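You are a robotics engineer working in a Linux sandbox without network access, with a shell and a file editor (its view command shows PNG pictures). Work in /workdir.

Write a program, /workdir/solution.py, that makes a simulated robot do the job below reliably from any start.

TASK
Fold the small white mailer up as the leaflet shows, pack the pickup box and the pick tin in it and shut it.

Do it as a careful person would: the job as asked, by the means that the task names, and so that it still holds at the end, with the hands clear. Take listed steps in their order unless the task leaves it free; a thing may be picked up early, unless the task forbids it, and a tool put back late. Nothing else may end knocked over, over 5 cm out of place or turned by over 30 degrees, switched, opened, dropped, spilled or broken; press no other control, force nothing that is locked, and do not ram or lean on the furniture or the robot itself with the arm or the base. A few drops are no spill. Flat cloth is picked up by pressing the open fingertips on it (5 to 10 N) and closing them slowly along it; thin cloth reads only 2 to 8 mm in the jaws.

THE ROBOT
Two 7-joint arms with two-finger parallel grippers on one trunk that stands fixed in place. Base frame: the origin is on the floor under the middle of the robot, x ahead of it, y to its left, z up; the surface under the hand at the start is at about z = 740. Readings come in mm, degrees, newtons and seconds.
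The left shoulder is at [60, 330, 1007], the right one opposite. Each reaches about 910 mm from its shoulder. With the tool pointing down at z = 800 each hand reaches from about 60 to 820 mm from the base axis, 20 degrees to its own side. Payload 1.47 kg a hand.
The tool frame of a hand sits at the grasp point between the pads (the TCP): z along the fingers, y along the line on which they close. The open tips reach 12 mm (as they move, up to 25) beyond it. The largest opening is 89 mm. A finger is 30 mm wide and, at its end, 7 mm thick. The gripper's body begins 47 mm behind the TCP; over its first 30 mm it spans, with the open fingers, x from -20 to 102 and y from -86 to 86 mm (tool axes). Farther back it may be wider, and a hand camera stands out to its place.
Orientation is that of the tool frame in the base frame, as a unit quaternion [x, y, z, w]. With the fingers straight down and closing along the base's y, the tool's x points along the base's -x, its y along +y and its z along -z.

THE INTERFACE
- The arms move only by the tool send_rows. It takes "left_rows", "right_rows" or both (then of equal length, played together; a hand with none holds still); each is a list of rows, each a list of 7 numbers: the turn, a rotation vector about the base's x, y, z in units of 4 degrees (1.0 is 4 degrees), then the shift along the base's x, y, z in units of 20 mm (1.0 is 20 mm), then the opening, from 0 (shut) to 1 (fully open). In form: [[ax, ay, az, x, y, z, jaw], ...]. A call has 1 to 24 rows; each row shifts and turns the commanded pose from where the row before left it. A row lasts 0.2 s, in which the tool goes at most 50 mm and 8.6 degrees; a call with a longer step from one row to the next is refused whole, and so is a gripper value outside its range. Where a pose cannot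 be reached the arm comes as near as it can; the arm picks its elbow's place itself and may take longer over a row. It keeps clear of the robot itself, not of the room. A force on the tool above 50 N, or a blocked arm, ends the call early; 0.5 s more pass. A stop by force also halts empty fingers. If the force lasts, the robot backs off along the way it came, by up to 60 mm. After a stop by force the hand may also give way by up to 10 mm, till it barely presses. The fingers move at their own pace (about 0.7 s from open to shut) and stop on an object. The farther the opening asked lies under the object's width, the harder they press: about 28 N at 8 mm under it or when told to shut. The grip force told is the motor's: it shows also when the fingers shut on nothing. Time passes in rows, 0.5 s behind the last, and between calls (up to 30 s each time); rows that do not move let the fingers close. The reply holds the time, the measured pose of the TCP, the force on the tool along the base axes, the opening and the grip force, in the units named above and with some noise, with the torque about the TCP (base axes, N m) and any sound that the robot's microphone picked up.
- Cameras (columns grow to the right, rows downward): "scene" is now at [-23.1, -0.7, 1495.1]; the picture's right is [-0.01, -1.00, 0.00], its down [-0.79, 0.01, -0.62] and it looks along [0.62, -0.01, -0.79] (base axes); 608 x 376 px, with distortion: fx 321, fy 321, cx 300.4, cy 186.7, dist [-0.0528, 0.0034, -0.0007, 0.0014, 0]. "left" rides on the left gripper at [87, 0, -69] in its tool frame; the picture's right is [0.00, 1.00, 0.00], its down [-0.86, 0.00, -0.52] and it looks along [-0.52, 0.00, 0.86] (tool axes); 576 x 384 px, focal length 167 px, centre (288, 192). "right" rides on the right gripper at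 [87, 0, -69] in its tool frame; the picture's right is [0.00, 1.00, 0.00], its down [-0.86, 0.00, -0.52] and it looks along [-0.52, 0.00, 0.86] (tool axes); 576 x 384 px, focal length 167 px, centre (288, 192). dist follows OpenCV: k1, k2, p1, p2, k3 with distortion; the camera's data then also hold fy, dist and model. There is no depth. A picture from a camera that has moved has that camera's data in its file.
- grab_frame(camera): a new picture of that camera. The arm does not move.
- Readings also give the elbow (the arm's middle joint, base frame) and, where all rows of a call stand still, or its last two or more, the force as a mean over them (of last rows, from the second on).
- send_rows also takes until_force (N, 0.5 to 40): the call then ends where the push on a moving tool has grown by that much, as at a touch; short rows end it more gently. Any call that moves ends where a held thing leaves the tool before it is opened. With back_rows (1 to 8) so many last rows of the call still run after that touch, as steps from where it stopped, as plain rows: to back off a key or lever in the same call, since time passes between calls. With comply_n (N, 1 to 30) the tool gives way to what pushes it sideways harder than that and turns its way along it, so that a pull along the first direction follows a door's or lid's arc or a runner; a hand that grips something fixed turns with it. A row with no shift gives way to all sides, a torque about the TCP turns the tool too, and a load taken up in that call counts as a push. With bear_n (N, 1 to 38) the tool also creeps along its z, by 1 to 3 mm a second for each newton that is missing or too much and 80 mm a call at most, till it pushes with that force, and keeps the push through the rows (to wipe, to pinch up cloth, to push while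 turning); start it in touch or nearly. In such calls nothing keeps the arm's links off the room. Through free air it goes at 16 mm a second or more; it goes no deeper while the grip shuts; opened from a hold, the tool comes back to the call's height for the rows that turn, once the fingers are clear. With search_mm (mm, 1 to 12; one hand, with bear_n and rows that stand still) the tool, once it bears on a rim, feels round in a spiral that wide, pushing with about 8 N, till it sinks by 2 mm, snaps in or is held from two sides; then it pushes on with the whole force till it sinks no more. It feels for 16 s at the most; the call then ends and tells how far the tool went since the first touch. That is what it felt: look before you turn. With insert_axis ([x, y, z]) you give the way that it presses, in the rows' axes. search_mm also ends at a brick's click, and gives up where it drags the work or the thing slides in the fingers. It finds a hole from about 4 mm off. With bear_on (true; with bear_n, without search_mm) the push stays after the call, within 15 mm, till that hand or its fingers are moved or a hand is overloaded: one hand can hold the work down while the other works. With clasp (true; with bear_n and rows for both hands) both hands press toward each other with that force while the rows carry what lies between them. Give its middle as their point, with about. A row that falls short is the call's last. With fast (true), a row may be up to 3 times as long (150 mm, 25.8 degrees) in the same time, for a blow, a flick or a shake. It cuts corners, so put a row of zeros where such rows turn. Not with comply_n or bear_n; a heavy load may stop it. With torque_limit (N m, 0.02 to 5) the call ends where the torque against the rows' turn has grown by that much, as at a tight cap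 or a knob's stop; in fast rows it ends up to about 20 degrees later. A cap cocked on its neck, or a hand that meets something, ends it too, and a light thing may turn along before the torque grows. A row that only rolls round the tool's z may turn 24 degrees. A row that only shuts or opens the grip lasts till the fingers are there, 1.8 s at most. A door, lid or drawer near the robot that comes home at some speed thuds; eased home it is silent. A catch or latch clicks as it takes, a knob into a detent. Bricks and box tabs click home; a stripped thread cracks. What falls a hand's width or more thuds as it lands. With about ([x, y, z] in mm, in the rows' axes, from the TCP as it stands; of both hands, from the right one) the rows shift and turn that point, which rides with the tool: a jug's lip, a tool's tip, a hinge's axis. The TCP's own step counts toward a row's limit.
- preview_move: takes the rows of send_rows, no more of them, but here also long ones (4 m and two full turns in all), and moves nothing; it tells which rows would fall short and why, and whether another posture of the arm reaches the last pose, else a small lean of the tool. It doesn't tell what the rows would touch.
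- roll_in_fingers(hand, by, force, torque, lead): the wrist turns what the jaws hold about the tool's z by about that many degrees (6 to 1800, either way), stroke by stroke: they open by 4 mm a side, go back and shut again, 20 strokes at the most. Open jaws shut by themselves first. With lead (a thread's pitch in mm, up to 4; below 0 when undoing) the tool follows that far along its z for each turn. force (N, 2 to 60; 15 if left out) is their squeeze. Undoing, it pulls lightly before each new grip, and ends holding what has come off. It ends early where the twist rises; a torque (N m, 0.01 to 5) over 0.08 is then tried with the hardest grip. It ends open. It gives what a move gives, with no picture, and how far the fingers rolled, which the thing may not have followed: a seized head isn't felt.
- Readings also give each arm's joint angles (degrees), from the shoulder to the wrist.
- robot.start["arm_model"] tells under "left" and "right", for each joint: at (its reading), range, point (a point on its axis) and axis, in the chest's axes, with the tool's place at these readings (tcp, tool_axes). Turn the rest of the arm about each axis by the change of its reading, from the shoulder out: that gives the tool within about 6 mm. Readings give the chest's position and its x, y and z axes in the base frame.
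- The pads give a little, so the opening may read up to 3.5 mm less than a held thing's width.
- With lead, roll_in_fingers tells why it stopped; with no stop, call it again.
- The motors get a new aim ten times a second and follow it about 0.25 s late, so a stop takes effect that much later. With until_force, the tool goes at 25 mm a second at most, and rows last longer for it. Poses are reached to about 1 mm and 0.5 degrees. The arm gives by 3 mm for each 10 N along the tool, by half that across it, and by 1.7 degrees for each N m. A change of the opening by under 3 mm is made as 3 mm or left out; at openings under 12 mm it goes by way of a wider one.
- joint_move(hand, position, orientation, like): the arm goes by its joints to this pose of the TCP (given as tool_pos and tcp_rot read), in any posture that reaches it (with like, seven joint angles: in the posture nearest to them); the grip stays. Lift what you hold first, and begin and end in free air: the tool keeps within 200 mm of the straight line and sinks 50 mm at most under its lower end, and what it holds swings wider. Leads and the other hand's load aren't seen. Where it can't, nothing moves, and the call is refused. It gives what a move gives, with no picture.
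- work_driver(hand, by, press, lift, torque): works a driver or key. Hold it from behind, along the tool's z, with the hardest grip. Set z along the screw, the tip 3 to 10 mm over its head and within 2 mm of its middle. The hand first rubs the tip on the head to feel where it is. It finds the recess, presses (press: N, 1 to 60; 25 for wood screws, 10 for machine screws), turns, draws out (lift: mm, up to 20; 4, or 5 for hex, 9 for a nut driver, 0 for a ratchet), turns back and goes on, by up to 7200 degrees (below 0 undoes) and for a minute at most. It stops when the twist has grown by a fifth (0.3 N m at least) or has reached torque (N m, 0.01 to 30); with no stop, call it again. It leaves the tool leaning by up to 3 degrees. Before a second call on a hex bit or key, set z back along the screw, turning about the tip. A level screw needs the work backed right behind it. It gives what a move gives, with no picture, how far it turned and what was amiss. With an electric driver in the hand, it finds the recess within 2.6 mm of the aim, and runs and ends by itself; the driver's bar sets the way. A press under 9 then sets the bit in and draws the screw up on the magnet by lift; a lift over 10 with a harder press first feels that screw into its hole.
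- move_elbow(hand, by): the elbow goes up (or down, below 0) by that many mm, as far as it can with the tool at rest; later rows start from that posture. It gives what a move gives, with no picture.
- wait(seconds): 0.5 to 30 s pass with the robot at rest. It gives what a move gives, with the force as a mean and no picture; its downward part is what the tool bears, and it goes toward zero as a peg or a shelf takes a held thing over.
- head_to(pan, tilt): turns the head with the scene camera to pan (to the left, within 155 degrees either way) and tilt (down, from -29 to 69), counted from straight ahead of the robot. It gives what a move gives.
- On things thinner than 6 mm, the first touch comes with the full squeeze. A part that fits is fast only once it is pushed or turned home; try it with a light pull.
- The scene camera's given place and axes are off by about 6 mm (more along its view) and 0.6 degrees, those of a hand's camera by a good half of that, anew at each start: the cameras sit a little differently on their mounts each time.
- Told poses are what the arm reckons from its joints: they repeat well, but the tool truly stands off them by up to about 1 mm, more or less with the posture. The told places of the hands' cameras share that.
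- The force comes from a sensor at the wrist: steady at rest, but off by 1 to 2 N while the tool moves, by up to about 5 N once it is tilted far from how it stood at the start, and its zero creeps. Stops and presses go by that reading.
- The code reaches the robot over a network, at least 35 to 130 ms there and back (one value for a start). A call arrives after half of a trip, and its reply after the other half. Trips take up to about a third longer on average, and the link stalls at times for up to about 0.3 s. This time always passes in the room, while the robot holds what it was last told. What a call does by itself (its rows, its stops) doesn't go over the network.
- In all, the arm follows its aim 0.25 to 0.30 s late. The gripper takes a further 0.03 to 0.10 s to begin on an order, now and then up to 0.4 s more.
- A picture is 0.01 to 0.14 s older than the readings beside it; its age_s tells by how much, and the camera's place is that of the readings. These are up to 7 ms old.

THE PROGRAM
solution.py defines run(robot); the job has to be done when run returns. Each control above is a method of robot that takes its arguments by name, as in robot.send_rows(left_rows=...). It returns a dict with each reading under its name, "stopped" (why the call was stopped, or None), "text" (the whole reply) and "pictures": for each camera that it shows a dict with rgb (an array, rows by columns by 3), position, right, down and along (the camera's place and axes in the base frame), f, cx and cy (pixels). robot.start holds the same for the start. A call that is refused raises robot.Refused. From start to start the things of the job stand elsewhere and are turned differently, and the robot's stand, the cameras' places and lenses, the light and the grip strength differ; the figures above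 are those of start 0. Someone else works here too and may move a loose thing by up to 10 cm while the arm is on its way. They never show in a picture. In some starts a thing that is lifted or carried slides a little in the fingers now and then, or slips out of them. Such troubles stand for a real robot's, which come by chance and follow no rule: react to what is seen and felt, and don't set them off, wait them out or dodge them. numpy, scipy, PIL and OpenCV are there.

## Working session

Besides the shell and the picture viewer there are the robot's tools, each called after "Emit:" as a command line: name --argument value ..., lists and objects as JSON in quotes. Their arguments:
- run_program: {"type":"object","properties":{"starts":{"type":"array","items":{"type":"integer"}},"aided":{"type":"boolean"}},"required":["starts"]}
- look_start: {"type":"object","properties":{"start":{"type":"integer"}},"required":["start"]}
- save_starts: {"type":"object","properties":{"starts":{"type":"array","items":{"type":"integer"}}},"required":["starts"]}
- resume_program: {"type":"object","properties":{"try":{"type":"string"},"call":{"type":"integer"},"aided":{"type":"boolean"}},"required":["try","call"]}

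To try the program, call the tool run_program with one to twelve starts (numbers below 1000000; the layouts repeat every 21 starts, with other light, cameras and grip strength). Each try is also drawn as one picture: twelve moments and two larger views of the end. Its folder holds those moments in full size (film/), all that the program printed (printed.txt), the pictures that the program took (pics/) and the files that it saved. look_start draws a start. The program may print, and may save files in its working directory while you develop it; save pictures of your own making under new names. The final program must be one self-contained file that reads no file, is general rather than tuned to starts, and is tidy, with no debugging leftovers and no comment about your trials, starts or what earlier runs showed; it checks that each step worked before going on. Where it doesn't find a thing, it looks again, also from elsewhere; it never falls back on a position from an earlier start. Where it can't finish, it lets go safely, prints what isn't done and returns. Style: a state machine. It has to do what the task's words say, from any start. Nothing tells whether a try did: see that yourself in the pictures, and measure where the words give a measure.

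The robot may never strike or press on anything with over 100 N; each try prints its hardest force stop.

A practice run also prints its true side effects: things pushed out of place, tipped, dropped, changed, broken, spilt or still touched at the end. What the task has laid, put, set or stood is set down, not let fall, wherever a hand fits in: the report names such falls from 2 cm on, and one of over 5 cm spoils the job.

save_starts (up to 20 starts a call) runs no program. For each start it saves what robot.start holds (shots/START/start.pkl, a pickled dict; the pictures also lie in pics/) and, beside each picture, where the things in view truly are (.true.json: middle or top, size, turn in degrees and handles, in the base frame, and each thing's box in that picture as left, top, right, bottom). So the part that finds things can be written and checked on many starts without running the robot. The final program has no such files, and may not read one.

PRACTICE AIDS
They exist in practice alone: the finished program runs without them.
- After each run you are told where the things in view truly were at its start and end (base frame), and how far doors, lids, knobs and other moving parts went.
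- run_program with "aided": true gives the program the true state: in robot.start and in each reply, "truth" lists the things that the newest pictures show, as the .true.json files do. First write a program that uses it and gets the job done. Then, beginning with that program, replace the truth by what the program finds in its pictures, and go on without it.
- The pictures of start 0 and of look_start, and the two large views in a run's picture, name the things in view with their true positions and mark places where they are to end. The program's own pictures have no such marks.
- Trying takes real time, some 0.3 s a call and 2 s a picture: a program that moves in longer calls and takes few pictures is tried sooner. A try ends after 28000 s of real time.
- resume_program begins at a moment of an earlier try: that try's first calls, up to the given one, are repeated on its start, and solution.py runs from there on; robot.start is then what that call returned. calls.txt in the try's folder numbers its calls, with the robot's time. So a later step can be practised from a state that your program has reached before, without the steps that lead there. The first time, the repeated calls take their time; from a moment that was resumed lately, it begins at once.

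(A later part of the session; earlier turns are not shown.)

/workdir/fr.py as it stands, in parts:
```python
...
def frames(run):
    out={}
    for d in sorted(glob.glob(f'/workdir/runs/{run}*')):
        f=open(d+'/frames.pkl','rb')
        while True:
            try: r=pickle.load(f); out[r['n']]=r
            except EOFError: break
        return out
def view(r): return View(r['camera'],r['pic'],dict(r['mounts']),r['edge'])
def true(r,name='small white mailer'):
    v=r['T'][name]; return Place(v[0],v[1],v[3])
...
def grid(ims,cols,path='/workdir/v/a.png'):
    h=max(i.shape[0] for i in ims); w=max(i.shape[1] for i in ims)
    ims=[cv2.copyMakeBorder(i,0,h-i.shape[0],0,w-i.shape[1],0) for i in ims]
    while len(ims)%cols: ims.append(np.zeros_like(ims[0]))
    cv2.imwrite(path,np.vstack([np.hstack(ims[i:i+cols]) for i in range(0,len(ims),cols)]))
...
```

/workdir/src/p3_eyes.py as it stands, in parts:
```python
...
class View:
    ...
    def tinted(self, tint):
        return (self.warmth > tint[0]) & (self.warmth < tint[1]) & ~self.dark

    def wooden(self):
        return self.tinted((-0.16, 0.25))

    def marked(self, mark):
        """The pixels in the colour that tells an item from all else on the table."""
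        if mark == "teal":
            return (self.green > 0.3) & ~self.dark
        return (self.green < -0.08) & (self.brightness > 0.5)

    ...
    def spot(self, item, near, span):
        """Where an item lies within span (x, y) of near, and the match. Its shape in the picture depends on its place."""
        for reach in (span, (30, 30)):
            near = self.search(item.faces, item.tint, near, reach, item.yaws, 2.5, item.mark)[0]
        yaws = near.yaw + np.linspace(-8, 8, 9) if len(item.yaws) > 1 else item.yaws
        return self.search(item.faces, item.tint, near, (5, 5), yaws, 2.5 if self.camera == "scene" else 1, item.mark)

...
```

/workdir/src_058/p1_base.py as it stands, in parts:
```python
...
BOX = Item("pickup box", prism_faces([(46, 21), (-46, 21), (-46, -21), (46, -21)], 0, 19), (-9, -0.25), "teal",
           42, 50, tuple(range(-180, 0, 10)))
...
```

Emit:
run_program --starts '[1,2,3,4,10,11,14,15]' --aided true

```text
start 1: the program ran to its end; ended at 96 s after 61 calls; force stops 0; side effects: none; picture: runs/059_start1/film.png
truly, at the start (base frame, mm): small white mailer middle [601.0, -127.0, 741.0], turned -80.0 degrees; pickup box middle [706.0, 223.0, 749.0], turned -77.0 degrees; small white mailer inside top [605.0, -126.0, 743.0], turned -80.0 degrees; pick tin middle [650.0, -378.0, 748.0], turned 11.0 degrees; small white mailer left front ear middle [501.0, -34.0, 741.0], turned to -0.0 degrees (shut 90.0, open 0.0); small white mailer right front ear middle [539.0, -248.0, 741.0], turned to -0.0 degrees (shut 90.0, open 0.0); small white mailer front wall middle [519.0, -141.0, 741.0], turned to 0.0 degrees (shut 90.0, open 0.0); small white mailer left inner wall middle [569.0, 54.0, 741.0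], turned to 0.0 degrees (shut 90.0, open 0.0); small white mailer left wall top middle [575.0, 22.0, 741.0], turned to 0.0 degrees (shut 90.0, open 0.0); small white mailer left outer wall middle [581.0, -11.0, 741.0], turned to -0.0 degrees (shut 90.0, open 0.0); small white mailer right outer wall middle [622.0, -243.0, 741.0], turned to -0.0 degrees (shut 90.0, open 0.0); small white mailer right wall top middle [627.0, -275.0, 741.0], turned to 0.0 degrees (shut 90.0, open 0.0); small white mailer right inner wall middle [633.0, -307.0, 741.0], turned to 0.0 degrees (shut 90.0, open 0.0); small white mailer left back ear middle [663.0, -6.0, 741.0], turned to 0.0 degrees (shut 90.0, open 0.0)
truly, at the end (base frame, mm): small white mailer middle [559.0, 63.0, 753.0], turned -152.0 degrees; pickup box middle [706.0, 223.0, 749.0], turned -77.0 degrees; small white mailer inside top [561.0, 59.0, 754.0], turned -152.0 degrees; pick tin middle [650.0, -378.0, 748.0], turned 11.0 degrees; small white mailer front wall middle [521.0, 134.0, 772.0], turned to 1.1 degrees (shut 90.0, open 0.0); small white mailer tuck flap middle [660.0, -129.0, 787.0], turned to 75.9 degrees (shut 90.0, open 0.0); small white mailer back wall middle [597.0, -10.0, 742.0], turned to 12.2 degrees (shut 90.0, open 0.0); small white mailer right outer wall middle [454.0, 8.0, 753.0], turned to 0.0 degrees (shut 90.0, open 0.0); small white mailer right front ear middle [425.0, 83.0, 772.0], turned to 0.4 degrees (shut 90.0, open 0.0); small white mailer left front ear middle [618.0, 184.0, 772.0], turned to 0.5 degrees (shut 90.0, open 0.0); small white mailer left outer wall middle [663.0, 118.0, 754.0], turned to 1.0 degrees (shut 90.0, open 0.0); small white mailer right back ear middle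 [500.0, -60.0, 742.0], turned to 1.1 degrees (shut 90.0, open 0.0); small white mailer right wall top middle [425.0, -8.0, 753.0], turned to -0.0 degrees (shut 90.0, open 0.0); small white mailer lid middle [635.0, -82.0, 751.0], turned to 10.8 degrees (shut 90.0, open 0.0); small white mailer left back ear middle [693.0, 42.0, 742.0], turned to 0.3 degrees (shut 90.0, open 0.0); small white mailer left wall top middle [692.0, 133.0, 754.0], turned to 0.0 degrees (shut 90.0, open 0.0)
truly, parts that move: small white mailer left front ear turns from 90 (shut) to 0 (open) degrees: -0 at the start, -0 to 0.5 on the way, 0.5 at the end; small white mailer right front ear turns from 90 (shut) to 0 (open) degrees: -0 at the start, -0 to 0.4 on the way, 0.4 at the end; small white mailer front wall turns from 90 (shut) to 0 (open) degrees: 0 at the start, 0 to 1.4 on the way, 1.1 at the end; small white mailer left inner wall turns from 90 (shut) to 0 (open) degrees: 0 at the start, 0 to 0 on the way, 0 at the end; small white mailer left wall top turns from 90 (shut) to 0 (open) degrees: 0 at the start, 0 to 0 on the way, 0 at the end; small white mailer left outer wall turns from 90 (shut) to 0 (open) degrees: -0 at the start, -0 to 1 on the way, 1 at the end; small white mailer right outer wall turns from 90 (shut) to 0 (open) degrees: -0 at the start, -0 to 0.4 on the way, 0 at the end; small white mailer right wall top turns from 90 (shut) to 0 (open) degrees: 0 at the start, 0 to 0.1 on the way, -0 at the end
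call 40 LIFT_LID: the right hand fell short of its aim
While letting go: the right hand fell short of its aim
call 59 LIFT_LID: the finger did not find the card's edge
stop before LIFT_LID call 61 t 96.3 T=76 L=11 B=12 F=1 rbe=1
end t 96.3 calls 61 T=76 L=11 B=12 F=1 rbe=1 lo=1

start 2: the program ran to its end; ended at 301 s after 172 calls; force stops 1, the hardest at 50 N; side effects: pk box left side is still touched; pk box left inner is still touched; picture: runs/059_start2/film.png
truly, at the start (base frame, mm): small white mailer middle [598.0, 25.0, 741.0], turned -113.0 degrees; pickup box middle [598.0, 282.0, 749.0], turned -78.0 degrees; small white mailer inside top [602.0, 23.0, 743.0], turned -113.0 degrees; pick tin middle [583.0, -277.0, 748.0], turned 15.0 degrees; small white mailer right inner wall middle [527.0, -144.0, 741.0], turned to 0.0 degrees (shut 90.0, open 0.0); small white mailer right wall top middle [540.0, -114.0, 741.0], turned to 0.0 degrees (shut 90.0, open 0.0); small white mailer right back ear middle [632.0, -107.0, 741.0], turned to 0.0 degrees (shut 90.0, open 0.0); small white mailer right outer wall middle [553.0, -84.0, 741.0], turned to -0.0 degrees (shut 90.0, open 0.0); small white mailer right lid wing middle [713.0, -131.0, 741.0], turned to 0.0 degrees (shut 90.0, open 0.0); small white mailer right front ear middle [480.0, -44.0, 741.0], turned to -0.0 degrees (shut 90.0, open 0.0); small white mailer back wall middle [675.0, -8.0, 741.0], turned to -0.0 degrees (shut 90.0, open 0.0); small white mailer lid middle [751.0, -40.0, 741.0], turned to -0.0 degrees (shut 90.0, open 0.0); small white mailer front wall middle [522.0, 57.0, 741.0], turned to 0.0 degrees (shut 90.0, open 0.0); small white mailer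 left front ear middle [565.0, 157.0, 741.0], turned to -0.0 degrees (shut 90.0, open 0.0); small white mailer tuck flap middle [823.0, -70.0, 741.0], turned to -0.0 degrees (shut 90.0, open 0.0); small white mailer left back ear middle [716.0, 93.0, 741.0], turned to 0.0 degrees (shut 90.0, open 0.0)
truly, at the end (base frame, mm): small white mailer middle [466.0, 11.0, 830.0], turned -92.0 degrees; pickup box middle [656.0, 342.0, 749.0], turned -94.0 degrees; small white mailer inside top [470.0, 10.0, 830.0], turned -92.0 degrees; pick tin middle [583.0, -277.0, 748.0], turned 15.0 degrees; small white mailer left outer wall middle [474.0, 91.0, 877.0], turned to 89.3 degrees (shut 90.0, open 0.0); small white mailer left inner wall middle [474.0, 77.0, 879.0], turned to 107.4 degrees (shut 90.0, open 0.0); small white mailer left wall top middle [479.0, 81.0, 907.0], turned to 59.3 degrees (shut 90.0, open 0.0); small white mailer left front ear middle [440.0, 86.0, 884.0], turned to 89.4 degrees (shut 90.0, open 0.0); small white mailer left back ear middle [508.0, 87.0, 872.0], turned to 89.3 degrees (shut 90.0, open 0.0); small white mailer right lid wing middle [571.0, -107.0, 891.0], turned to -1.5 degrees (shut 90.0, open 0.0); small white mailer right front ear middle [433.0, -90.0, 845.0], turned to 62.0 degrees (shut 90.0, open 0.0); small white mailer right back ear middle [527.0, -101.0, 821.0], turned to -4.6 degrees (shut 90.0, open 0.0); small white mailer front wall middle [415.0, 3.0, 868.0], turned to 82.7 degrees (shut 90.0, open 0.0); small white mailer right outer wall middle [463.0, -105.0, 806.0], turned to 4.2 degrees (shut 90.0, open 0.0); small white mailer back wall middle [529.0, 5.0, 847.0], turned to 81.0 degrees (shut 90.0, open 0.0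); small white mailer lid middle [573.0, -11.0, 912.0], turned to -21.4 degrees (shut 90.0, open 0.0)
truly, parts that move: small white mailer right inner wall turns from 90 (shut) to 0 (open) degrees: 0 at the start, 0 to 1.2 on the way, 1.2 at the end; small white mailer right wall top turns from 90 (shut) to 0 (open) degrees: 0 at the start, 0 to 1.1 on the way, 1.1 at the end; small white mailer right back ear turns from 90 (shut) to 0 (open) degrees: 0 at the start, -31.2 to 152.4 on the way, -4.6 at the end; small white mailer right outer wall turns from 90 (shut) to 0 (open) degrees: -0 at the start, -0 to 8.7 on the way, 4.2 at the end; small white mailer right lid wing turns from 90 (shut) to 0 (open) degrees: 0 at the start, -1.6 to 0 on the way, -1.5 at the end; small white mailer right front ear turns from 90 (shut) to 0 (open) degrees: -0 at the start, -59 to 157.3 on the way, 62 at the end; small white mailer back wall turns from 90 (shut) to 0 (open) degrees: -0 at the start, -0 to 148.5 on the way, 81 at the end; small white mailer lid turns from 90 (shut) to 0 (open) degrees: -0 at the start, -45.9 to 28.2 on the way, -21.4 at the end
call 20 TURN_BLANK: the pickup box is no longer there
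call 170 LEFT_WALL: the fingers did not come to bear on the mailer
stop before LEFT_WALL call 172 t 301.4 rbe=-5 L=-21 B=81 F=83 lbe=90 ro=4 rfe=62 lfe=90 li=107 lt=60 lo=90 rw=-2 rt=1 ri=1
end t 301.4 calls 172 rbe=-5 T=-1 L=-21 B=81 F=83 lbe=90 ro=4 rfe=62 lfe=90 li=107 lt=60 lo=90 rw=-2 rt=1 ri=1

start 3: the program ran to its end; ended at 154 s after 92 calls; force stops 1, the hardest at 50 N; side effects: none; picture: runs/059_start3/film.png
truly, at the start (base frame, mm): small white mailer middle [604.0, -25.0, 741.0], turned -84.0 degrees; pickup box middle [601.0, 291.0, 749.0], turned -113.0 degrees; small white mailer inside top [608.0, -24.0, 743.0], turned -84.0 degrees; pick tin middle [610.0, -289.0, 748.0], turned 17.0 degrees; small white mailer right front ear middle [534.0, -141.0, 741.0], turned to -0.0 degrees (shut 90.0, open 0.0); small white mailer right inner wall middle [623.0, -207.0, 741.0], turned to 0.0 degrees (shut 90.0, open 0.0); small white mailer right wall top middle [620.0, -175.0, 741.0], turned to 0.0 degrees (shut 90.0, open 0.0); small white mailer right outer wall middle [616.0, -142.0, 741.0], turned to -0.0 degrees (shut 90.0, open 0.0); small white mailer front wall middle [521.0, -33.0, 741.0], turned to 0.0 degrees (shut 90.0, open 0.0); small white mailer left front ear middle [511.0, 75.0, 741.0], turned to -0.0 degrees (shut 90.0, open 0.0); small white mailer right back ear middle [697.0, -124.0, 741.0], turned to 0.0 degrees (shut 90.0, open 0.0); small white mailer left inner wall middle [585.0, 158.0, 741.0], turned to 0.0 degrees (shut 90.0, open 0.0); small white mailer left wall top middle [588.0, 125.0, 741.0], turned to 0.0 degrees (shut 90.0, open 0.0); small white mailer left outer wall middle [591.0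, 93.0, 741.0], turned to -0.0 degrees (shut 90.0, open 0.0); small white mailer back wall middle [687.0, -16.0, 741.0], turned to -0.0 degrees (shut 90.0, open 0.0); lamp jewel middle [498.0, -180.0, 585.0], turned -90.0 degrees
truly, at the end (base frame, mm): small white mailer middle [536.0, 36.0, 741.0], turned -154.0 degrees; pickup box middle [601.0, 291.0, 749.0], turned -113.0 degrees; small white mailer inside top [537.0, 32.0, 743.0], turned -154.0 degrees; pick tin middle [610.0, -289.0, 748.0], turned 17.0 degrees; small white mailer lid middle [580.0, -55.0, 841.0], turned to -17.5 degrees (shut 90.0, open 0.0); small white mailer back wall middle [563.0, -20.0, 770.0], turned to 72.7 degrees (shut 90.0, open 0.0); small white mailer left lid wing middle [669.0, -12.0, 841.0], turned to 0.0 degrees (shut 90.0, open 0.0); small white mailer left back ear middle [662.0, 22.0, 767.0], turned to -15.2 degrees (shut 90.0, open 0.0); small white mailer tuck flap middle [600.0, -95.0, 905.0], turned to -0.7 degrees (shut 90.0, open 0.0); small white mailer right lid wing middle [492.0, -99.0, 841.0], turned to 0.0 degrees (shut 90.0, open 0.0); small white mailer front wall middle [499.0, 110.0, 742.0], turned to 0.0 degrees (shut 90.0, open 0.0); small white mailer left outer wall middle [641.0, 88.0, 742.0], turned to 0.1 degrees (shut 90.0, open 0.0); small white mailer right back ear middle [469.0, -73.0, 767.0], turned to -15.2 degrees (shut 90.0, open 0.0); small white mailer left front ear middle [597.0, 158.0, 742.0], turned to 0.4 degrees (shut 90.0, open 0.0); small white mailer left wall top middle [671.0, 103.0, 742.0], turned to 0.0 degrees (shut 90.0, open 0.0); small white mailer right outer wall middle [430.0, -16.0, 742.0], turned to 0.2 degrees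 (shut 90.0, open 0.0)
truly, parts that move: small white mailer right front ear turns from 90 (shut) to 0 (open) degrees: -0 at the start, -0 to 0.6 on the way, 0.6 at the end; small white mailer right inner wall turns from 90 (shut) to 0 (open) degrees: 0 at the start, 0 to 0 on the way, -0 at the end; small white mailer right wall top turns from 90 (shut) to 0 (open) degrees: 0 at the start, 0 to 0.1 on the way, -0 at the end; small white mailer right outer wall turns from 90 (shut) to 0 (open) degrees: -0 at the start, -0 to 0.5 on the way, 0.2 at the end; small white mailer front wall turns from 90 (shut) to 0 (open) degrees: 0 at the start, 0 to 1.4 on the way, 0 at the end; small white mailer left front ear turns from 90 (shut) to 0 (open) degrees: -0 at the start, -0 to 0.5 on the way, 0.4 at the end; small white mailer right back ear turns from 90 (shut) to 0 (open) degrees: 0 at the start, -32.3 to 0.6 on the way, -15.2 at the end; small white mailer left inner wall turns from 90 (shut) to 0 (open) degrees: 0 at the start, 0 to 0 on the way, -0 at the end
call 68 FRONT_WALL: the wall was not under the finger
call 90 FRONT_WALL: the wall was not under the finger
stop before FRONT_WALL call 92 t 153.6 L=-18 B=73 rbe=-15 lbe=-15
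end t 153.6 calls 92 T=-1 L=-18 B=73 F=0 rbe=-15 lbe=-15

start 4: the program ran to its end; ended at 198 s after 116 calls; force stops 0; side effects: none; picture: runs/059_start4/film.png
truly, at the start (base frame, mm): small white mailer middle [460.0, -77.0, 741.0], turned -69.0 degrees; pickup box middle [501.0, 240.0, 749.0], turned -112.0 degrees; small white mailer inside top [464.0, -75.0, 743.0], turned -69.0 degrees; pick tin middle [542.0, -350.0, 748.0], turned 16.0 degrees; small white mailer right front ear middle [421.0, -207.0, 741.0], turned to -0.0 degrees (shut 90.0, open 0.0); small white mailer right outer wall middle [502.0, -187.0, 741.0], turned to -0.0 degrees (shut 90.0, open 0.0); small white mailer right wall top middle [513.0, -218.0, 741.0], turned to 0.0 degrees (shut 90.0, open 0.0); small white mailer front wall middle [382.0, -106.0, 741.0], turned to 0.0 degrees (shut 90.0, open 0.0); small white mailer left inner wall middle [395.0, 95.0, 741.0], turned to 0.0 degrees (shut 90.0, open 0.0); small white mailer left wall top middle [407.0, 65.0, 741.0], turned to 0.0 degrees (shut 90.0, open 0.0); small white mailer right inner wall middle [525.0, -248.0, 741.0], turned to 0.0 degrees (shut 90.0, open 0.0); small white mailer left outer wall middle [418.0, 34.0, 741.0], turned to -0.0 degrees (shut 90.0, open 0.0); small white mailer left front ear middle [345.0, -4.0, 741.0], turned to -0.0 degrees (shut 90.0, open 0.0); small white mailer left back ear middle [498.0, 54.0, 741.0], turned to 0.0 degrees (shut 90.0, open 0.0); small white mailer right back ear middle [575.0, -149.0, 741.0], turned to 0.0 degrees (shut 90.0, open 0.0); small white mailer back wall middle [538.0, -47.0, 741.0], turned to -0.0 degrees (shut 90.0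, open 0.0)
truly, at the end (base frame, mm): small white mailer middle [443.0, 1.0, 742.0], turned -154.0 degrees; pickup box middle [503.0, 258.0, 749.0], turned -112.0 degrees; small white mailer inside top [445.0, -3.0, 743.0], turned -154.0 degrees; pick tin middle [542.0, -350.0, 748.0], turned 16.0 degrees; small white mailer lid middle [487.0, -91.0, 841.0], turned to -16.7 degrees (shut 90.0, open 0.0); small white mailer back wall middle [470.0, -56.0, 770.0], turned to 72.1 degrees (shut 90.0, open 0.0); small white mailer left lid wing middle [576.0, -49.0, 841.0], turned to 0.1 degrees (shut 90.0, open 0.0); small white mailer tuck flap middle [506.0, -131.0, 905.0], turned to -0.6 degrees (shut 90.0, open 0.0); small white mailer left back ear middle [570.0, -16.0, 766.0], turned to -18.3 degrees (shut 90.0, open 0.0); small white mailer right lid wing middle [398.0, -134.0, 841.0], turned to 0.0 degrees (shut 90.0, open 0.0); small white mailer left outer wall middle [549.0, 52.0, 742.0], turned to 0.0 degrees (shut 90.0, open 0.0); small white mailer front wall middle [407.0, 76.0, 742.0], turned to 0.5 degrees (shut 90.0, open 0.0); small white mailer right back ear middle [376.0, -109.0, 766.0], turned to -18.3 degrees (shut 90.0, open 0.0); small white mailer left wall top middle [579.0, 66.0, 742.0], turned to 0.1 degrees (shut 90.0, open 0.0); small white mailer left front ear middle [506.0, 122.0, 742.0], turned to 0.4 degrees (shut 90.0, open 0.0); small white mailer right front ear middle [310.0, 28.0, 742.0], turned to 0.1 degrees (shut 90.0, open 0.0)
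truly, parts that move: small white mailer right front ear turns from 90 (shut) to 0 (open) degrees: -0 at the start, -0 to 0.2 on the way, 0.1 at the end; small white mailer right outer wall turns from 90 (shut) to 0 (open) degrees: -0 at the start, -0 to 0.5 on the way, 0.1 at the end; small white mailer right wall top turns from 90 (shut) to 0 (open) degrees: 0 at the start, 0 to 0.1 on the way, 0 at the end; small white mailer front wall turns from 90 (shut) to 0 (open) degrees: 0 at the start, 0 to 2.3 on the way, 0.5 at the end; small white mailer left inner wall turns from 90 (shut) to 0 (open) degrees: 0 at the start, 0 to 0 on the way, 0 at the end; small white mailer left wall top turns from 90 (shut) to 0 (open) degrees: 0 at the start, 0 to 0.1 on the way, 0.1 at the end; small white mailer right inner wall turns from 90 (shut) to 0 (open) degrees: 0 at the start, 0 to 0 on the way, 0 at the end; small white mailer left outer wall turns from 90 (shut) to 0 (open) degrees: -0 at the start, -0 to 0.5 on the way, 0 at the end
call 89 FRONT_WALL: the wall was not under the finger
call 114 FRONT_WALL: the wall was not under the finger
stop before FRONT_WALL call 116 t 197.5 L=-17 B=73 lbe=-19 rbe=-19
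end t 197.5 calls 116 T=-1 L=-17 B=73 F=-0 lbe=-19 rbe=-19

start 10: the program ran to its end; ended at 46 s after 34 calls; force stops 0; side effects: none; picture: runs/059_start10/film.png
truly, at the start (base frame, mm): small white mailer middle [592.0, -48.0, 741.0], turned -119.0 degrees; pickup box middle [627.0, 282.0, 749.0], turned -71.0 degrees; small white mailer inside top [596.0, -50.0, 743.0], turned -119.0 degrees; pick tin middle [619.0, -276.0, 748.0], turned 34.0 degrees; small white mailer left front ear middle [573.0, 86.0, 741.0], turned to -0.0 degrees (shut 90.0, open 0.0); small white mailer front wall middle [519.0, -8.0, 741.0], turned to 0.0 degrees (shut 90.0, open 0.0); small white mailer left outer wall middle [649.0, 55.0, 741.0], turned to -0.0 degrees (shut 90.0, open 0.0); small white mailer left wall top middle [665.0, 84.0, 741.0], turned to 0.0 degrees (shut 90.0, open 0.0); small white mailer right front ear middle [468.0, -104.0, 741.0], turned to -0.0 degrees (shut 90.0, open 0.0); small white mailer left inner wall middle [681.0, 112.0, 741.0], turned to 0.0 degrees (shut 90.0, open 0.0); small white mailer right outer wall middle [535.0, -152.0, 741.0], turned to -0.0 degrees (shut 90.0, open 0.0); small white mailer left back ear middle [717.0, 7.0, 741.0], turned to 0.0 degrees (shut 90.0, open 0.0); preamp valve middle [498.0, 115.0, 608.0], turned -82.0 degrees; small white mailer back wall middle [666.0, -89.0, 741.0], turned to -0.0 degrees (shut 90.0, open 0.0); preamp valve middle [498.0, 195.0, 608.0], turned -102.0 degrees; small white mailer right wall top middle [519.0, -180.0, 741.0], turned to 0.0 degrees (shut 90.0, open 0.0)
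truly, at the end (base frame, mm): small white mailer middle [592.0, -48.0, 741.0], turned -119.0 degrees; pickup box middle [627.0, 282.0, 749.0], turned -71.0 degrees; small white mailer inside top [596.0, -50.0, 743.0], turned -119.0 degrees; pick tin middle [619.0, -276.0, 748.0], turned 34.0 degrees; small white mailer left inner wall middle [681.0, 112.0, 741.0], turned to 0.0 degrees (shut 90.0, open 0.0); small white mailer left front ear middle [573.0, 86.0, 741.0], turned to -0.0 degrees (shut 90.0, open 0.0); small white mailer left wall top middle [665.0, 84.0, 741.0], turned to 0.0 degrees (shut 90.0, open 0.0); mailer leaflet middle [870.0, 396.0, 873.0], turned -88.0 degrees; small white mailer left outer wall middle [649.0, 55.0, 741.0], turned to -0.0 degrees (shut 90.0, open 0.0); small white mailer right inner wall middle [504.0, -209.0, 741.0], turned to 0.0 degrees (shut 90.0, open 0.0); small white mailer right wall top middle [519.0, -180.0, 741.0], turned to 0.0 degrees (shut 90.0, open 0.0); preamp valve middle [498.0, 275.0, 608.0], turned -81.0 degrees; small white mailer right back ear middle [612.0, -183.0, 741.0], turned to 0.0 degrees (shut 90.0, open 0.0); small white mailer right outer wall middle [535.0, -152.0, 741.0], turned to -0.0 degrees (shut 90.0, open 0.0); preamp valve middle [498.0, 195.0, 608.0], turned -102.0 degrees; small white mailer left back ear middle [717.0, 7.0, 741.0], turned to 0.0 degrees (shut 90.0, open 0.0)
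truly, parts that move: small white mailer left front ear turns from 90 (shut) to 0 (open) degrees: -0 at the start, -0 to -0 on the way, -0 at the end; small white mailer front wall turns from 90 (shut) to 0 (open) degrees: 0 at the start, 0 to 0 on the way, 0 at the end; small white mailer left outer wall turns from 90 (shut) to 0 (open) degrees: -0 at the start, -0 to -0 on the way, -0 at the end; small white mailer left wall top turns from 90 (shut) to 0 (open) degrees: 0 at the start, 0 to 0 on the way, 0 at the end; small white mailer right front ear turns from 90 (shut) to 0 (open) degrees: -0 at the start, -0 to -0 on the way, -0 at the end; small white mailer left inner wall turns from 90 (shut) to 0 (open) degrees: 0 at the start, 0 to 0 on the way, 0 at the end; small white mailer right outer wall turns from 90 (shut) to 0 (open) degrees: -0 at the start, -0 to -0 on the way, -0 at the end; small white mailer left back ear turns from 90 (shut) to 0 (open) degrees: 0 at the start, 0 to 0 on the way, 0 at the end
call 20 TURN_BLANK: the pickup box is no longer there
call 32 TURN_BLANK: the pickup box is no longer there
stop before TURN_BLANK call 34 t 45.9 
end t 45.9 calls 34

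start 11: the program ran to its end; ended at 66 s after 44 calls; force stops 2, the hardest at 50 N; side effects: none; picture: runs/059_start11/film.png
truly, at the start (base frame, mm): small white mailer middle [477.0, 61.0, 741.0], turned -75.0 degrees; pickup box middle [517.0, 435.0, 749.0], turned -95.0 degrees; small white mailer inside top [481.0, 62.0, 743.0], turned -75.0 degrees; pick tin middle [517.0, -207.0, 748.0], turned 10.0 degrees; small white mailer right front ear middle [426.0, -66.0, 741.0], turned to -0.0 degrees (shut 90.0, open 0.0); small white mailer front wall middle [397.0, 39.0, 741.0], turned to 0.0 degrees (shut 90.0, open 0.0); small white mailer right outer wall middle [508.0, -53.0, 741.0], turned to -0.0 degrees (shut 90.0, open 0.0); small white mailer right wall top middle [517.0, -85.0, 741.0], turned to 0.0 degrees (shut 90.0, open 0.0); small white mailer right inner wall middle [525.0, -116.0, 741.0], turned to 0.0 degrees (shut 90.0, open 0.0); small white mailer right back ear middle [585.0, -23.0, 741.0], turned to 0.0 degrees (shut 90.0, open 0.0); small white mailer left front ear middle [369.0, 144.0, 741.0], turned to -0.0 degrees (shut 90.0, open 0.0); small white mailer back wall middle [558.0, 82.0, 741.0], turned to -0.0 degrees (shut 90.0, open 0.0); small white mailer left outer wall middle [446.0, 174.0, 741.0], turned to -0.0 degrees (shut 90.0, open 0.0); amplifier chassis middle [470.0, 605.0, 624.0], turned -90.0 degrees; small white mailer left wall top middle [438.0, 206.0, 741.0], turned to 0.0 degrees (shut 90.0, open 0.0); small white mailer right lid wing middle [663.0, 9.0, 741.0], turned to 0.0 degrees (shut 90.0, open 0.0)
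truly, at the end (base frame, mm): small white mailer middle [476.0, 65.0, 742.0], turned -74.0 degrees; pickup box middle [517.0, 435.0, 749.0], turned -95.0 degrees; small white mailer inside top [480.0, 66.0, 743.0], turned -74.0 degrees; pick tin middle [515.0, -293.0, 748.0], turned 10.0 degrees; small white mailer left front ear middle [367.0, 146.0, 742.0], turned to 0.0 degrees (shut 90.0, open 0.0); small white mailer right back ear middle [585.0, -17.0, 742.0], turned to 0.1 degrees (shut 90.0, open 0.0); small white mailer left wall top middle [434.0, 210.0, 742.0], turned to -0.0 degrees (shut 90.0, open 0.0); small white mailer right wall top middle [518.0, -80.0, 742.0], turned to -0.0 degrees (shut 90.0, open 0.0); small white mailer left outer wall middle [443.0, 178.0, 742.0], turned to 0.0 degrees (shut 90.0, open 0.0); small white mailer right outer wall middle [509.0, -49.0, 742.0], turned to 0.0 degrees (shut 90.0, open 0.0); small white mailer right inner wall middle [527.0, -111.0, 742.0], turned to -0.0 degrees (shut 90.0, open 0.0); small white mailer left inner wall middle [425.0, 241.0, 742.0], turned to -0.0 degrees (shut 90.0, open 0.0); small white mailer right lid wing middle [663.0, 16.0, 742.0], turned to 0.0 degrees (shut 90.0, open 0.0); small white mailer front wall middle [396.0, 42.0, 742.0], turned to 0.0 degrees (shut 90.0, open 0.0); small white mailer back wall middle [556.0, 88.0, 742.0], turned to -0.0 degrees (shut 90.0, open 0.0); small white mailer left back ear middle [525.0, 192.0, 742.0], turned to 0.0 degrees (shut 90.0, open 0.0)
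truly, parts that move: small white mailer right front ear turns from 90 (shut) to 0 (open) degrees: -0 at the start, -0 to -0 on the way, 0 at the end; small white mailer front wall turns from 90 (shut) to 0 (open) degrees: 0 at the start, 0 to 0 on the way, 0 at the end; small white mailer right outer wall turns from 90 (shut) to 0 (open) degrees: -0 at the start, -0 to -0 on the way, 0 at the end; small white mailer right wall top turns from 90 (shut) to 0 (open) degrees: 0 at the start, 0 to 0 on the way, -0 at the end; small white mailer right inner wall turns from 90 (shut) to 0 (open) degrees: 0 at the start, 0 to 0 on the way, -0 at the end; small white mailer right back ear turns from 90 (shut) to 0 (open) degrees: 0 at the start, 0 to 0.1 on the way, 0.1 at the end; small white mailer left front ear turns from 90 (shut) to 0 (open) degrees: -0 at the start, -0 to -0 on the way, 0 at the end; small white mailer back wall turns from 90 (shut) to 0 (open) degrees: -0 at the start, -0 to -0 on the way, -0 at the end
call 34 TURN_BLANK: the left hand was blocked
call 42 TURN_BLANK: the left hand was blocked
stop before TURN_BLANK call 44 t 66.0 
end t 66.0 calls 44

start 14: the program ran to its end; ended at 60 s after 39 calls; force stops 0; side effects: none; picture: runs/059_start14/film.png
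truly, at the start (base frame, mm): small white mailer middle [568.0, 80.0, 741.0], turned 147.0 degrees; pickup box middle [577.0, 349.0, 749.0], turned -105.0 degrees; small white mailer inside top [566.0, 77.0, 743.0], turned 147.0 degrees; pick tin middle [569.0, -256.0, 748.0], turned 1.0 degrees; small white mailer tuck flap middle [436.0, -125.0, 741.0], turned to -0.0 degrees (shut 90.0, open 0.0); small white mailer lid middle [478.0, -59.0, 741.0], turned to -0.0 degrees (shut 90.0, open 0.0); small white mailer right inner wall middle [414.0, 179.0, 741.0], turned to 0.0 degrees (shut 90.0, open 0.0); small white mailer right wall top middle [441.0, 161.0, 741.0], turned to 0.0 degrees (shut 90.0, open 0.0); small white mailer right outer wall middle [469.0, 144.0, 741.0], turned to -0.0 degrees (shut 90.0, open 0.0); small white mailer left lid wing middle [561.0, -113.0, 741.0], turned to 0.0 degrees (shut 90.0, open 0.0); small white mailer right lid wing middle [395.0, -7.0, 741.0], turned to 0.0 degrees (shut 90.0, open 0.0); small white mailer right front ear middle [521.0, 208.0, 741.0], turned to -0.0 degrees (shut 90.0, open 0.0); small white mailer right back ear middle [432.0, 69.0, 741.0], turned to 0.0 degrees (shut 90.0, open 0.0); small white mailer back wall middle [523.0, 9.0, 741.0], turned to -0.0 degrees (shut 90.0, open 0.0); small white mailer left back ear middle [615.0, -48.0, 741.0], turned to 0.0 degrees (shut 90.0, open 0.0); small white mailer front wall middle [613.0, 150.0, 741.0], turned to 0.0 degrees (shut 90.0, open 0.0)
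truly, at the end (base frame, mm): small white mailer middle [554.0, 120.0, 742.0], turned 165.0 degrees; pickup box middle [577.0, 349.0, 749.0], turned -105.0 degrees; small white mailer inside top [553.0, 116.0, 743.0], turned 165.0 degrees; pick tin middle [569.0, -256.0, 748.0], turned 1.0 degrees; small white mailer left front ear middle [680.0, 171.0, 742.0], turned to 1.1 degrees (shut 90.0, open 0.0); small white mailer right back ear middle [427.0, 69.0, 742.0], turned to 0.1 degrees (shut 90.0, open 0.0); small white mailer left outer wall middle [668.0, 89.0, 742.0], turned to 0.0 degrees (shut 90.0, open 0.0); small white mailer right wall top middle [408.0, 159.0, 742.0], turned to -0.0 degrees (shut 90.0, open 0.0); small white mailer right inner wall middle [377.0, 168.0, 742.0], turned to 0.0 degrees (shut 90.0, open 0.0); small white mailer right outer wall middle [440.0, 151.0, 742.0], turned to -0.0 degrees (shut 90.0, open 0.0); small white mailer left wall top middle [699.0, 80.0, 742.0], turned to 0.0 degrees (shut 90.0, open 0.0); small white mailer front wall middle [576.0, 200.0, 742.0], turned to 0.0 degrees (shut 90.0, open 0.0); small white mailer left inner wall middle [731.0, 72.0, 742.0], turned to 0.0 degrees (shut 90.0, open 0.0); small white mailer right lid wing middle [415.0, -14.0, 742.0], turned to 0.2 degrees (shut 90.0, open 0.0); small white mailer left back ear middle [637.0, 12.0, 742.0], turned to 0.2 degrees (shut 90.0, open 0.0); small white mailer back wall middle [532.0, 39.0, 742.0], turned to 0.0 degrees (shut 90.0, open 0.0)
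truly, parts that move: small white mailer tuck flap turns from 90 (shut) to 0 (open) degrees: -0 at the start, -0 to -0 on the way, -0 at the end; small white mailer lid turns from 90 (shut) to 0 (open) degrees: -0 at the start, -0 to -0 on the way, 0 at the end; small white mailer right inner wall turns from 90 (shut) to 0 (open) degrees: 0 at the start, -0.1 to 0 on the way, 0 at the end; small white mailer right wall top turns from 90 (shut) to 0 (open) degrees: 0 at the start, -0.3 to 0 on the way, -0 at the end; small white mailer right outer wall turns from 90 (shut) to 0 (open) degrees: -0 at the start, -0 to 0.3 on the way, -0 at the end; small white mailer left lid wing turns from 90 (shut) to 0 (open) degrees: 0 at the start, 0 to 0 on the way, 0 at the end; small white mailer right lid wing turns from 90 (shut) to 0 (open) degrees: 0 at the start, 0 to 0.2 on the way, 0.2 at the end; small white mailer right front ear turns from 90 (shut) to 0 (open) degrees: -0 at the start, -0 to 0.4 on the way, 0.4 at the end
call 28 TURN_BLANK: the left hand fell short of its aim
While letting go: the right hand fell short of its aim
call 37 TURN_BLANK: the left hand fell short of its aim
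While letting go: the right hand fell short of its aim
stop before TURN_BLANK call 39 t 60.1 lfe=1
end t 60.1 calls 39 lfe=1

start 15: the program ran to its end; ended at 132 s after 82 calls; force stops 0; side effects: pk box flap is still touched; picture: runs/059_start15/film.png
truly, at the start (base frame, mm): small white mailer middle [492.0, -144.0, 741.0], turned -53.0 degrees; pickup box middle [542.0, 209.0, 749.0], turned -119.0 degrees; small white mailer inside top [495.0, -142.0, 743.0], turned -53.0 degrees; pick tin middle [509.0, -405.0, 748.0], turned 17.0 degrees; small white mailer left back ear middle [491.0, -8.0, 741.0], turned to 0.0 degrees (shut 90.0, open 0.0); small white mailer left inner wall middle [381.0, 1.0, 741.0], turned to 0.0 degrees (shut 90.0, open 0.0); small white mailer left lid wing middle [564.0, 35.0, 741.0], turned to 0.0 degrees (shut 90.0, open 0.0); small white mailer left wall top middle [400.0, -25.0, 741.0], turned to 0.0 degrees (shut 90.0, open 0.0); small white mailer left outer wall middle [420.0, -51.0, 741.0], turned to -0.0 degrees (shut 90.0, open 0.0); small white mailer front wall middle [426.0, -195.0, 741.0], turned to 0.0 degrees (shut 90.0, open 0.0); small white mailer right front ear middle [493.0, -281.0, 741.0], turned to -0.0 degrees (shut 90.0, open 0.0); small white mailer back wall middle [559.0, -94.0, 741.0], turned to -0.0 degrees (shut 90.0, open 0.0); small white mailer lid middle [624.0, -44.0, 741.0], turned to -0.0 degrees (shut 90.0, open 0.0); small white mailer left front ear middle [361.0, -108.0, 741.0], turned to -0.0 degrees (shut 90.0, open 0.0); small white mailer tuck flap middle [686.0, 3.0, 741.0], turned to -0.0 degrees (shut 90.0, open 0.0); small white mailer right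 outer wall middle [564.0, -238.0, 741.0], turned to -0.0 degrees (shut 90.0, open 0.0)
truly, at the end (base frame, mm): small white mailer middle [389.0, 138.0, 742.0], turned -165.0 degrees; pickup box middle [573.0, 286.0, 749.0], turned -120.0 degrees; small white mailer inside top [390.0, 134.0, 744.0], turned -165.0 degrees; pick tin middle [509.0, -405.0, 748.0], turned 17.0 degrees; small white mailer front wall middle [368.0, 219.0, 742.0], turned to 1.1 degrees (shut 90.0, open 0.0); small white mailer tuck flap middle [426.0, -1.0, 909.0], turned to 0.1 degrees (shut 90.0, open 0.0); small white mailer lid middle [417.0, 31.0, 838.0], turned to 12.7 degrees (shut 90.0, open 0.0); small white mailer right front ear middle [263.0, 190.0, 742.0], turned to 0.2 degrees (shut 90.0, open 0.0); small white mailer left front ear middle [473.0, 245.0, 742.0], turned to 0.3 degrees (shut 90.0, open 0.0); small white mailer left lid wing middle [513.0, 55.0, 839.0], turned to 0.0 degrees (shut 90.0, open 0.0); small white mailer right lid wing middle [322.0, 5.0, 839.0], turned to 0.0 degrees (shut 90.0, open 0.0); small white mailer back wall middle [407.0, 69.0, 767.0], turned to 51.9 degrees (shut 90.0, open 0.0); small white mailer right outer wall middle [275.0, 108.0, 743.0], turned to 0.1 degrees (shut 90.0, open 0.0); small white mailer left outer wall middle [503.0, 168.0, 742.0], turned to 0.0 degrees (shut 90.0, open 0.0); small white mailer right wall top middle [243.0, 100.0, 743.0], turned to 0.1 degrees (shut 90.0, open 0.0); small white mailer left wall top middle [535.0, 177.0, 743.0], turned to 0.1 degrees (shut 90.0, open 0.0)
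truly, parts that move: small white mailer left back ear turns from 90 (shut) to 0 (open) degrees: 0 at the start, 0 to 0 on the way, 0 at the end; small white mailer left inner wall turns from 90 (shut) to 0 (open) degrees: 0 at the start, 0 to 0.1 on the way, 0.1 at the end; small white mailer left lid wing turns from 90 (shut) to 0 (open) degrees: 0 at the start, 0 to 0 on the way, 0 at the end; small white mailer left wall top turns from 90 (shut) to 0 (open) degrees: 0 at the start, 0 to 0.1 on the way, 0.1 at the end; small white mailer left outer wall turns from 90 (shut) to 0 (open) degrees: -0 at the start, -0 to 0.4 on the way, 0 at the end; small white mailer front wall turns from 90 (shut) to 0 (open) degrees: 0 at the start, 0 to 2.3 on the way, 1.1 at the end; small white mailer right front ear turns from 90 (shut) to 0 (open) degrees: -0 at the start, -0 to 0.2 on the way, 0.2 at the end; small white mailer back wall turns from 90 (shut) to 0 (open) degrees: -0 at the start, -0 to 100.1 on the way, 51.9 at the end
call 59 LIFT_LID: the right hand fell short of its aim
call 80 LIFT_LID: the finger did not find the card's edge
stop before LIFT_LID call 82 t 132.3 L=12 B=52 F=1
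end t 132.3 calls 82 T=0 L=12 B=52 F=1
```

```bash
cd /workdir; python3 lg.py 059_start10 -v | cut -c1-150 | tail -32; python3 lg.py 059_start2 0 36 -v | cut -c1-150 | tail -26
```

```text
11 locate:893 left #
12 locate:893 right #
   fit ['left', 'right'] 51 591,-48,-29 share 0.96
   locate: err -1.0,-0.1,0.3 before -0.9,-0.0,0.3
13 pick:1052>park:931  |R 0,-270,249 F-0,-0,-1 #
14 pick:1052>park:932 joint_move |r 0,-270,250 F-0,-0,-0 #
15 pick:1053>park:931  |L 0,270,249 F0,-0,0.0 #
16 pick:1053>park:932 joint_move |l 0,271,250 F0,0.0,-0 #
17 make_room:1030>pick:1057  |L -0,0,104 F0,0,-0 w68.4 #
18 make_room:1030>pick:1058 left #
19 make_room:1030>pick:1057  |L -0,0,32 F0,0,0 w68.0 #
20 make_room:1030>pick:1058 left #
!!!!! SETBACK the pickup box is no longer there
21 let_go:941  |L 0,0,122 F-0,0,-0 w80.0 #
22 let_go:941  |R 528,-307,250 F0,-0,-0 w70.0 #
===== TURN_BLANK after call 22
23 locate:893 left #
24 locate:893 right #
   fit ['left', 'right'] 51 592,-47,-29 share 0.98
   locate: err -1.0,0.8,0.1 before -1.0,-0.1,0.3
25 pick:1052>park:931  |R -0,-270,250 F-0,-0,-0 w70.0 #
26 pick:1052>park:932  |R -0,-270,250 F-0,-0,-0 w70.0 #
27 pick:1053>park:931  |L -1,270,250 F-0,0,-0 w80.4 #
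28 pick:1053>park:932  |L -0,270,250 F-0,0,-0 w80.4 #
29 make_room:1030>pick:1057  |L -0,0,105 F-0,0,-0 w68.4 #
30 make_room:1030>pick:1058 left #
31 make_room:1030>pick:1057  |L -0,-0,32 F-0,0,0 w68.0 #
32 make_room:1030>pick:1058 left #
!!!!! SETBACK the pickup box is no longer there
33 let_go:941  |L -0,-0,122 F-0,0,-0 w80.0 #
34 let_go:941  |R 528,-307,250 F0,0,0 w82.0 #
===== TURN_BLANK after call 34
22 let_go:941  |R 491,-236,250 F-0,-0,-0 w70.0 #
===== TURN_BLANK after call 22
23 locate:893 left #
24 locate:893 right #
   fit ['left', 'right'] 51 598,24,-23 share 0.93
   locate: err 0.3,-1.4,0.0 before 0.2,-1.0,-0.1
25 turn_blank:1112  |L -81,150,70 F0,0,0 |R 81,-150,70 F-0,0,-0 #
26 locate:893 left #
27 locate:893 right #
   fit ['left', 'right'] 51 598,24,-23 share 0.89
   locate: err 0.5,-1.0,-0.1 before 0.3,-1.4,0.0
28 turn_blank:1117  |L -71,141,0 F-2,3,3 |R 73,-141,1 F4,-3,4 # M@598,24,-23,0
29 turn_blank:1119  |L -71,144,0 F0,5,2 |R -153,-159,0 F3,-4,6 # M@492,61,742,-65,0 rbe=1
30 turn_blank:1121  |L -81,150,150 F-0,0,-0 |R 81,-150,149 F-0,-0,-0 # M@491,61,742,-65,0
31 locate:893 left #
32 locate:893 right #
   fit ['left', 'right'] 51 490,61,-65 share 0.89
   locate: err -0.4,-0.7,0.3 before 0.5,-1.3,0.0
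===== LIFT_LID after call 32
33 lift_lid:1139  |L -60,60,150 F-0,0,-0 |R 200,-39,150 F0.0,0.0,0 #
34 locate:893 left #
35 locate:893 right #
   fit ['left', 'right'] 51 490,61,-65 share 0.95
   locate: err 0.0,-0.6,0.2 before -0.4,-0.7,0.3
36 lift_lid:1142>hold_for_back_wall:1133  |L -40,0,111 F0,-0,-0 #
37 56.1 lift_lid:1142>hold_for_back_wall:1134  |L -19.8,0.0,14.1 F0.3,0.1,-0.2 w0.0 #
```

```bash
cd /workdir; python3 lg.py 059_start2 0 22 | cut -c1-200; cat > t.py <<'E'
exec(open('/workdir/fr.py').read())
ims=[]
for run,ns in (('059_start10',(18,20)),('059_start2',(18,20))):
  F=frames(run)
  for n in ns:
    r=F[n]; v=view(r); t=true(r,'pickup box')
    p,m=v.spot(BOX,t,(130,130)); print(run,n,np.array(t),np.array(p),m)
    a=v.picture['rgb'][...,::-1].copy(); b=np.dstack([v.tinted(BOX.tint),v.marked('teal'),v.wooden()]).astype(np.uint8)*200
    ims+=[a[:300,88:488],b[:300,88:488]]
grid(ims,4)
E
python3 t.py
```

```text
##### 059_start2
===== SURVEY after call 0
===== TURN_BLANK after call 10
   locate: err 0.2,-1.0,-0.1 before 0.4,-0.7,-0.1
19 make_room:1030>pick:1057  |L -0,-0,32 F-0,0,-0 w68.0 # box@656,342,749,-94,0
!!!!! SETBACK the pickup box is no longer there
===== TURN_BLANK after call 22
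23 37.5 locate:1592>locate:893 left #
059_start10 18 [627. 282. -71.] [626. 283. -70.] 0.7343989610671997
059_start10 20 [627. 282. -71.] [626. 284. -70.] 0.5544008612632751
059_start2 18 [598. 282. -78.] [600.  283.5 -78. ] 0.7792774438858032
059_start2 20 [656. 342. -94.] [657. 344. -94.] 0.3389071226119995
```

View /workdir/v/a.png

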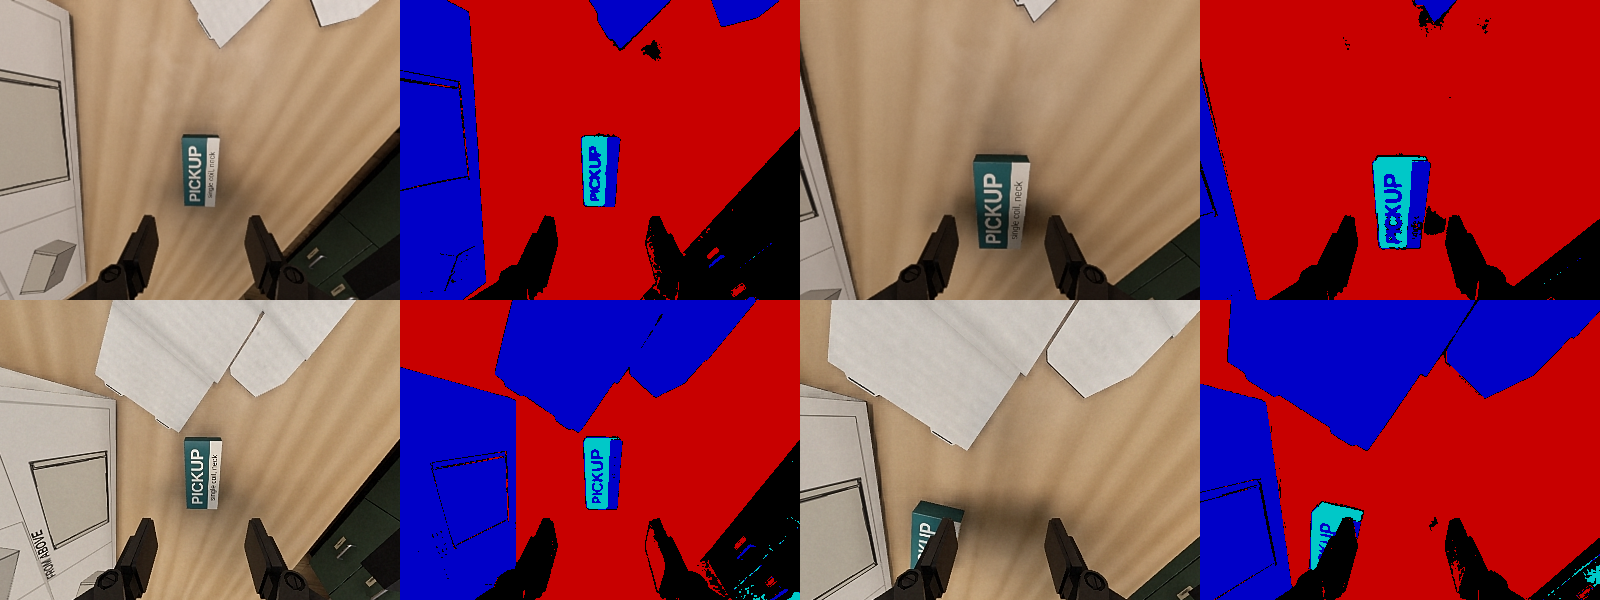

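```bash
cd /workdir; python3 lg.py 059_start11 28 36 -v | cut -c1-330; python3 lg.py 059_start14 10 30 -v | grep -v 'locate:\| fit' | cut -c1-250; grep -h "^28 \|^34 " runs/059_start14/log.txt runs/059_start11/log.txt | cut -c1-420
```

```text
##### 059_start11
28 make_room:1037>park:932 joint_move |r 0,-270,250 F-0,0,0 w58.0 #
===== TURN_BLANK after call 28
29 locate:893 left #
30 locate:893 right #
   fit ['left', 'right'] 51 476,61,15 share 0.99
   locate: err -1.2,0.4,0.2 before -1.5,0.2,0.2
31 turn_blank:1112  |L -81,151,71 F-0,0,0.0 |R 81,-150,71 F0,0,0 #
32 locate:893 left #
33 locate:893 right #
   fit ['left', 'right'] 51 476,60,15 share 0.90
   locate: err -1.2,-0.2,0.3 before -1.2,0.4,0.2
34 turn_blank:1117  |L -78,148,1 F0,0.0,0 |R 79,-147,0 F0.0,0,0 # M@477,61,742,15,0 >> stopped in row 5 (left hand): the force on the tool passed its limit at 50 N 
!!!!! SETBACK the left hand was blocked
35 let_go:941  |L -78,148,90 F0,0,0 w12.1 #
36 let_go:941  |R 80,-147,91 F0,0,0 w12.1 # M@476,63,742,15,0
===== TURN_BLANK after call 36
37 57.7 locate:1592>locate:893 left #
##### 059_start14
10 survey:1007 right #
===== TURN_BLANK after call 10
13 turn_blank:1112  |L -81,-151,70 F0.0,0,0.0 |R 82,150,69 F0,0,-0 #
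16 turn_blank:1117  |L -72,-141,-0 F-4,-4,6 |R 72,142,0 F4,3,5 # M@568,79,-123,0
17 turn_blank:1119  |L 33,-179,-0 F-4,-2,6 |R 22,136,1 F1,4,3 # M@536,69,742,-94,0
18 turn_blank:1121  |L -82,-151,150 F-0,0,-0 |R 81,149,150 F0,0.0,0 # M@535,69,742,-94,0
===== TURN_BLANK after call 20
23 turn_blank:1112  |L -81,127,149 F-0,0,-0 |R 82,-127,150 F-0,0,0 #
24 turn_blank:1112  |L -82,150,69 F-0,-0,-0 |R 81,-151,69 F0,-0,0 #
27 turn_blank:1117  |L -71,141,-1 F-1,3,1 |R 71,-141,0 F6,-4,7 #
28 turn_blank:1119  |L -85,125,-0 F-3,6,2 |R 81,-142,0 F2,-5,6 # M@527,72,742,-89,0 >> right hand out of reach, approached as far as the arm can: row 3 (row 3: joint 7 at its end (1 is at the shoulder
!!!!! SETBACK the left hand fell short of its aim
29 let_go:941  |L -81,121,89 F-0,-0,0 w12.0 |r 81,-141,0 F1,-4,6 # M@529,71,742,-90,0
30 let_go:941  |R 20,-150,90 F0,-0,0 w12.0 # M@548,96,742,-101,0
===== TURN_BLANK after call 30
28 43.8 turn_blank:1119  |L -84.8,125.3,-0.4 F-2.7,5.7,1.7 w0.0 |R 80.9,-141.8,0.4 F2.1,-4.6,5.9 w0.0 # M@527,72,742,-89,0 >> right hand out of reach, approached as far as the arm can: row 3 (row 3: joint 7 at its end (1 is at the shoulder); short by 5.0 mm and 2.0 degrees)
34 51.2 locate:1592>locate:893 left # 
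28 46.6 make_room:1037>park:932 joint_move |r 0.0,-270.1,250.2 F-0.1,0.3,0.0 w58.0 # 
34 52.9 turn_blank:1117  |L -78.3,148.1,0.6 F0.2,0.0,0.1 w0.0 |R 79.0,-147.3,0.3 F0.0,0.5,0.1 w0.0 # M@477,61,742,15,0 >> stopped in row 5 (left hand): the force on the tool passed its limit at 50 N (the readings are from after the stop)
```

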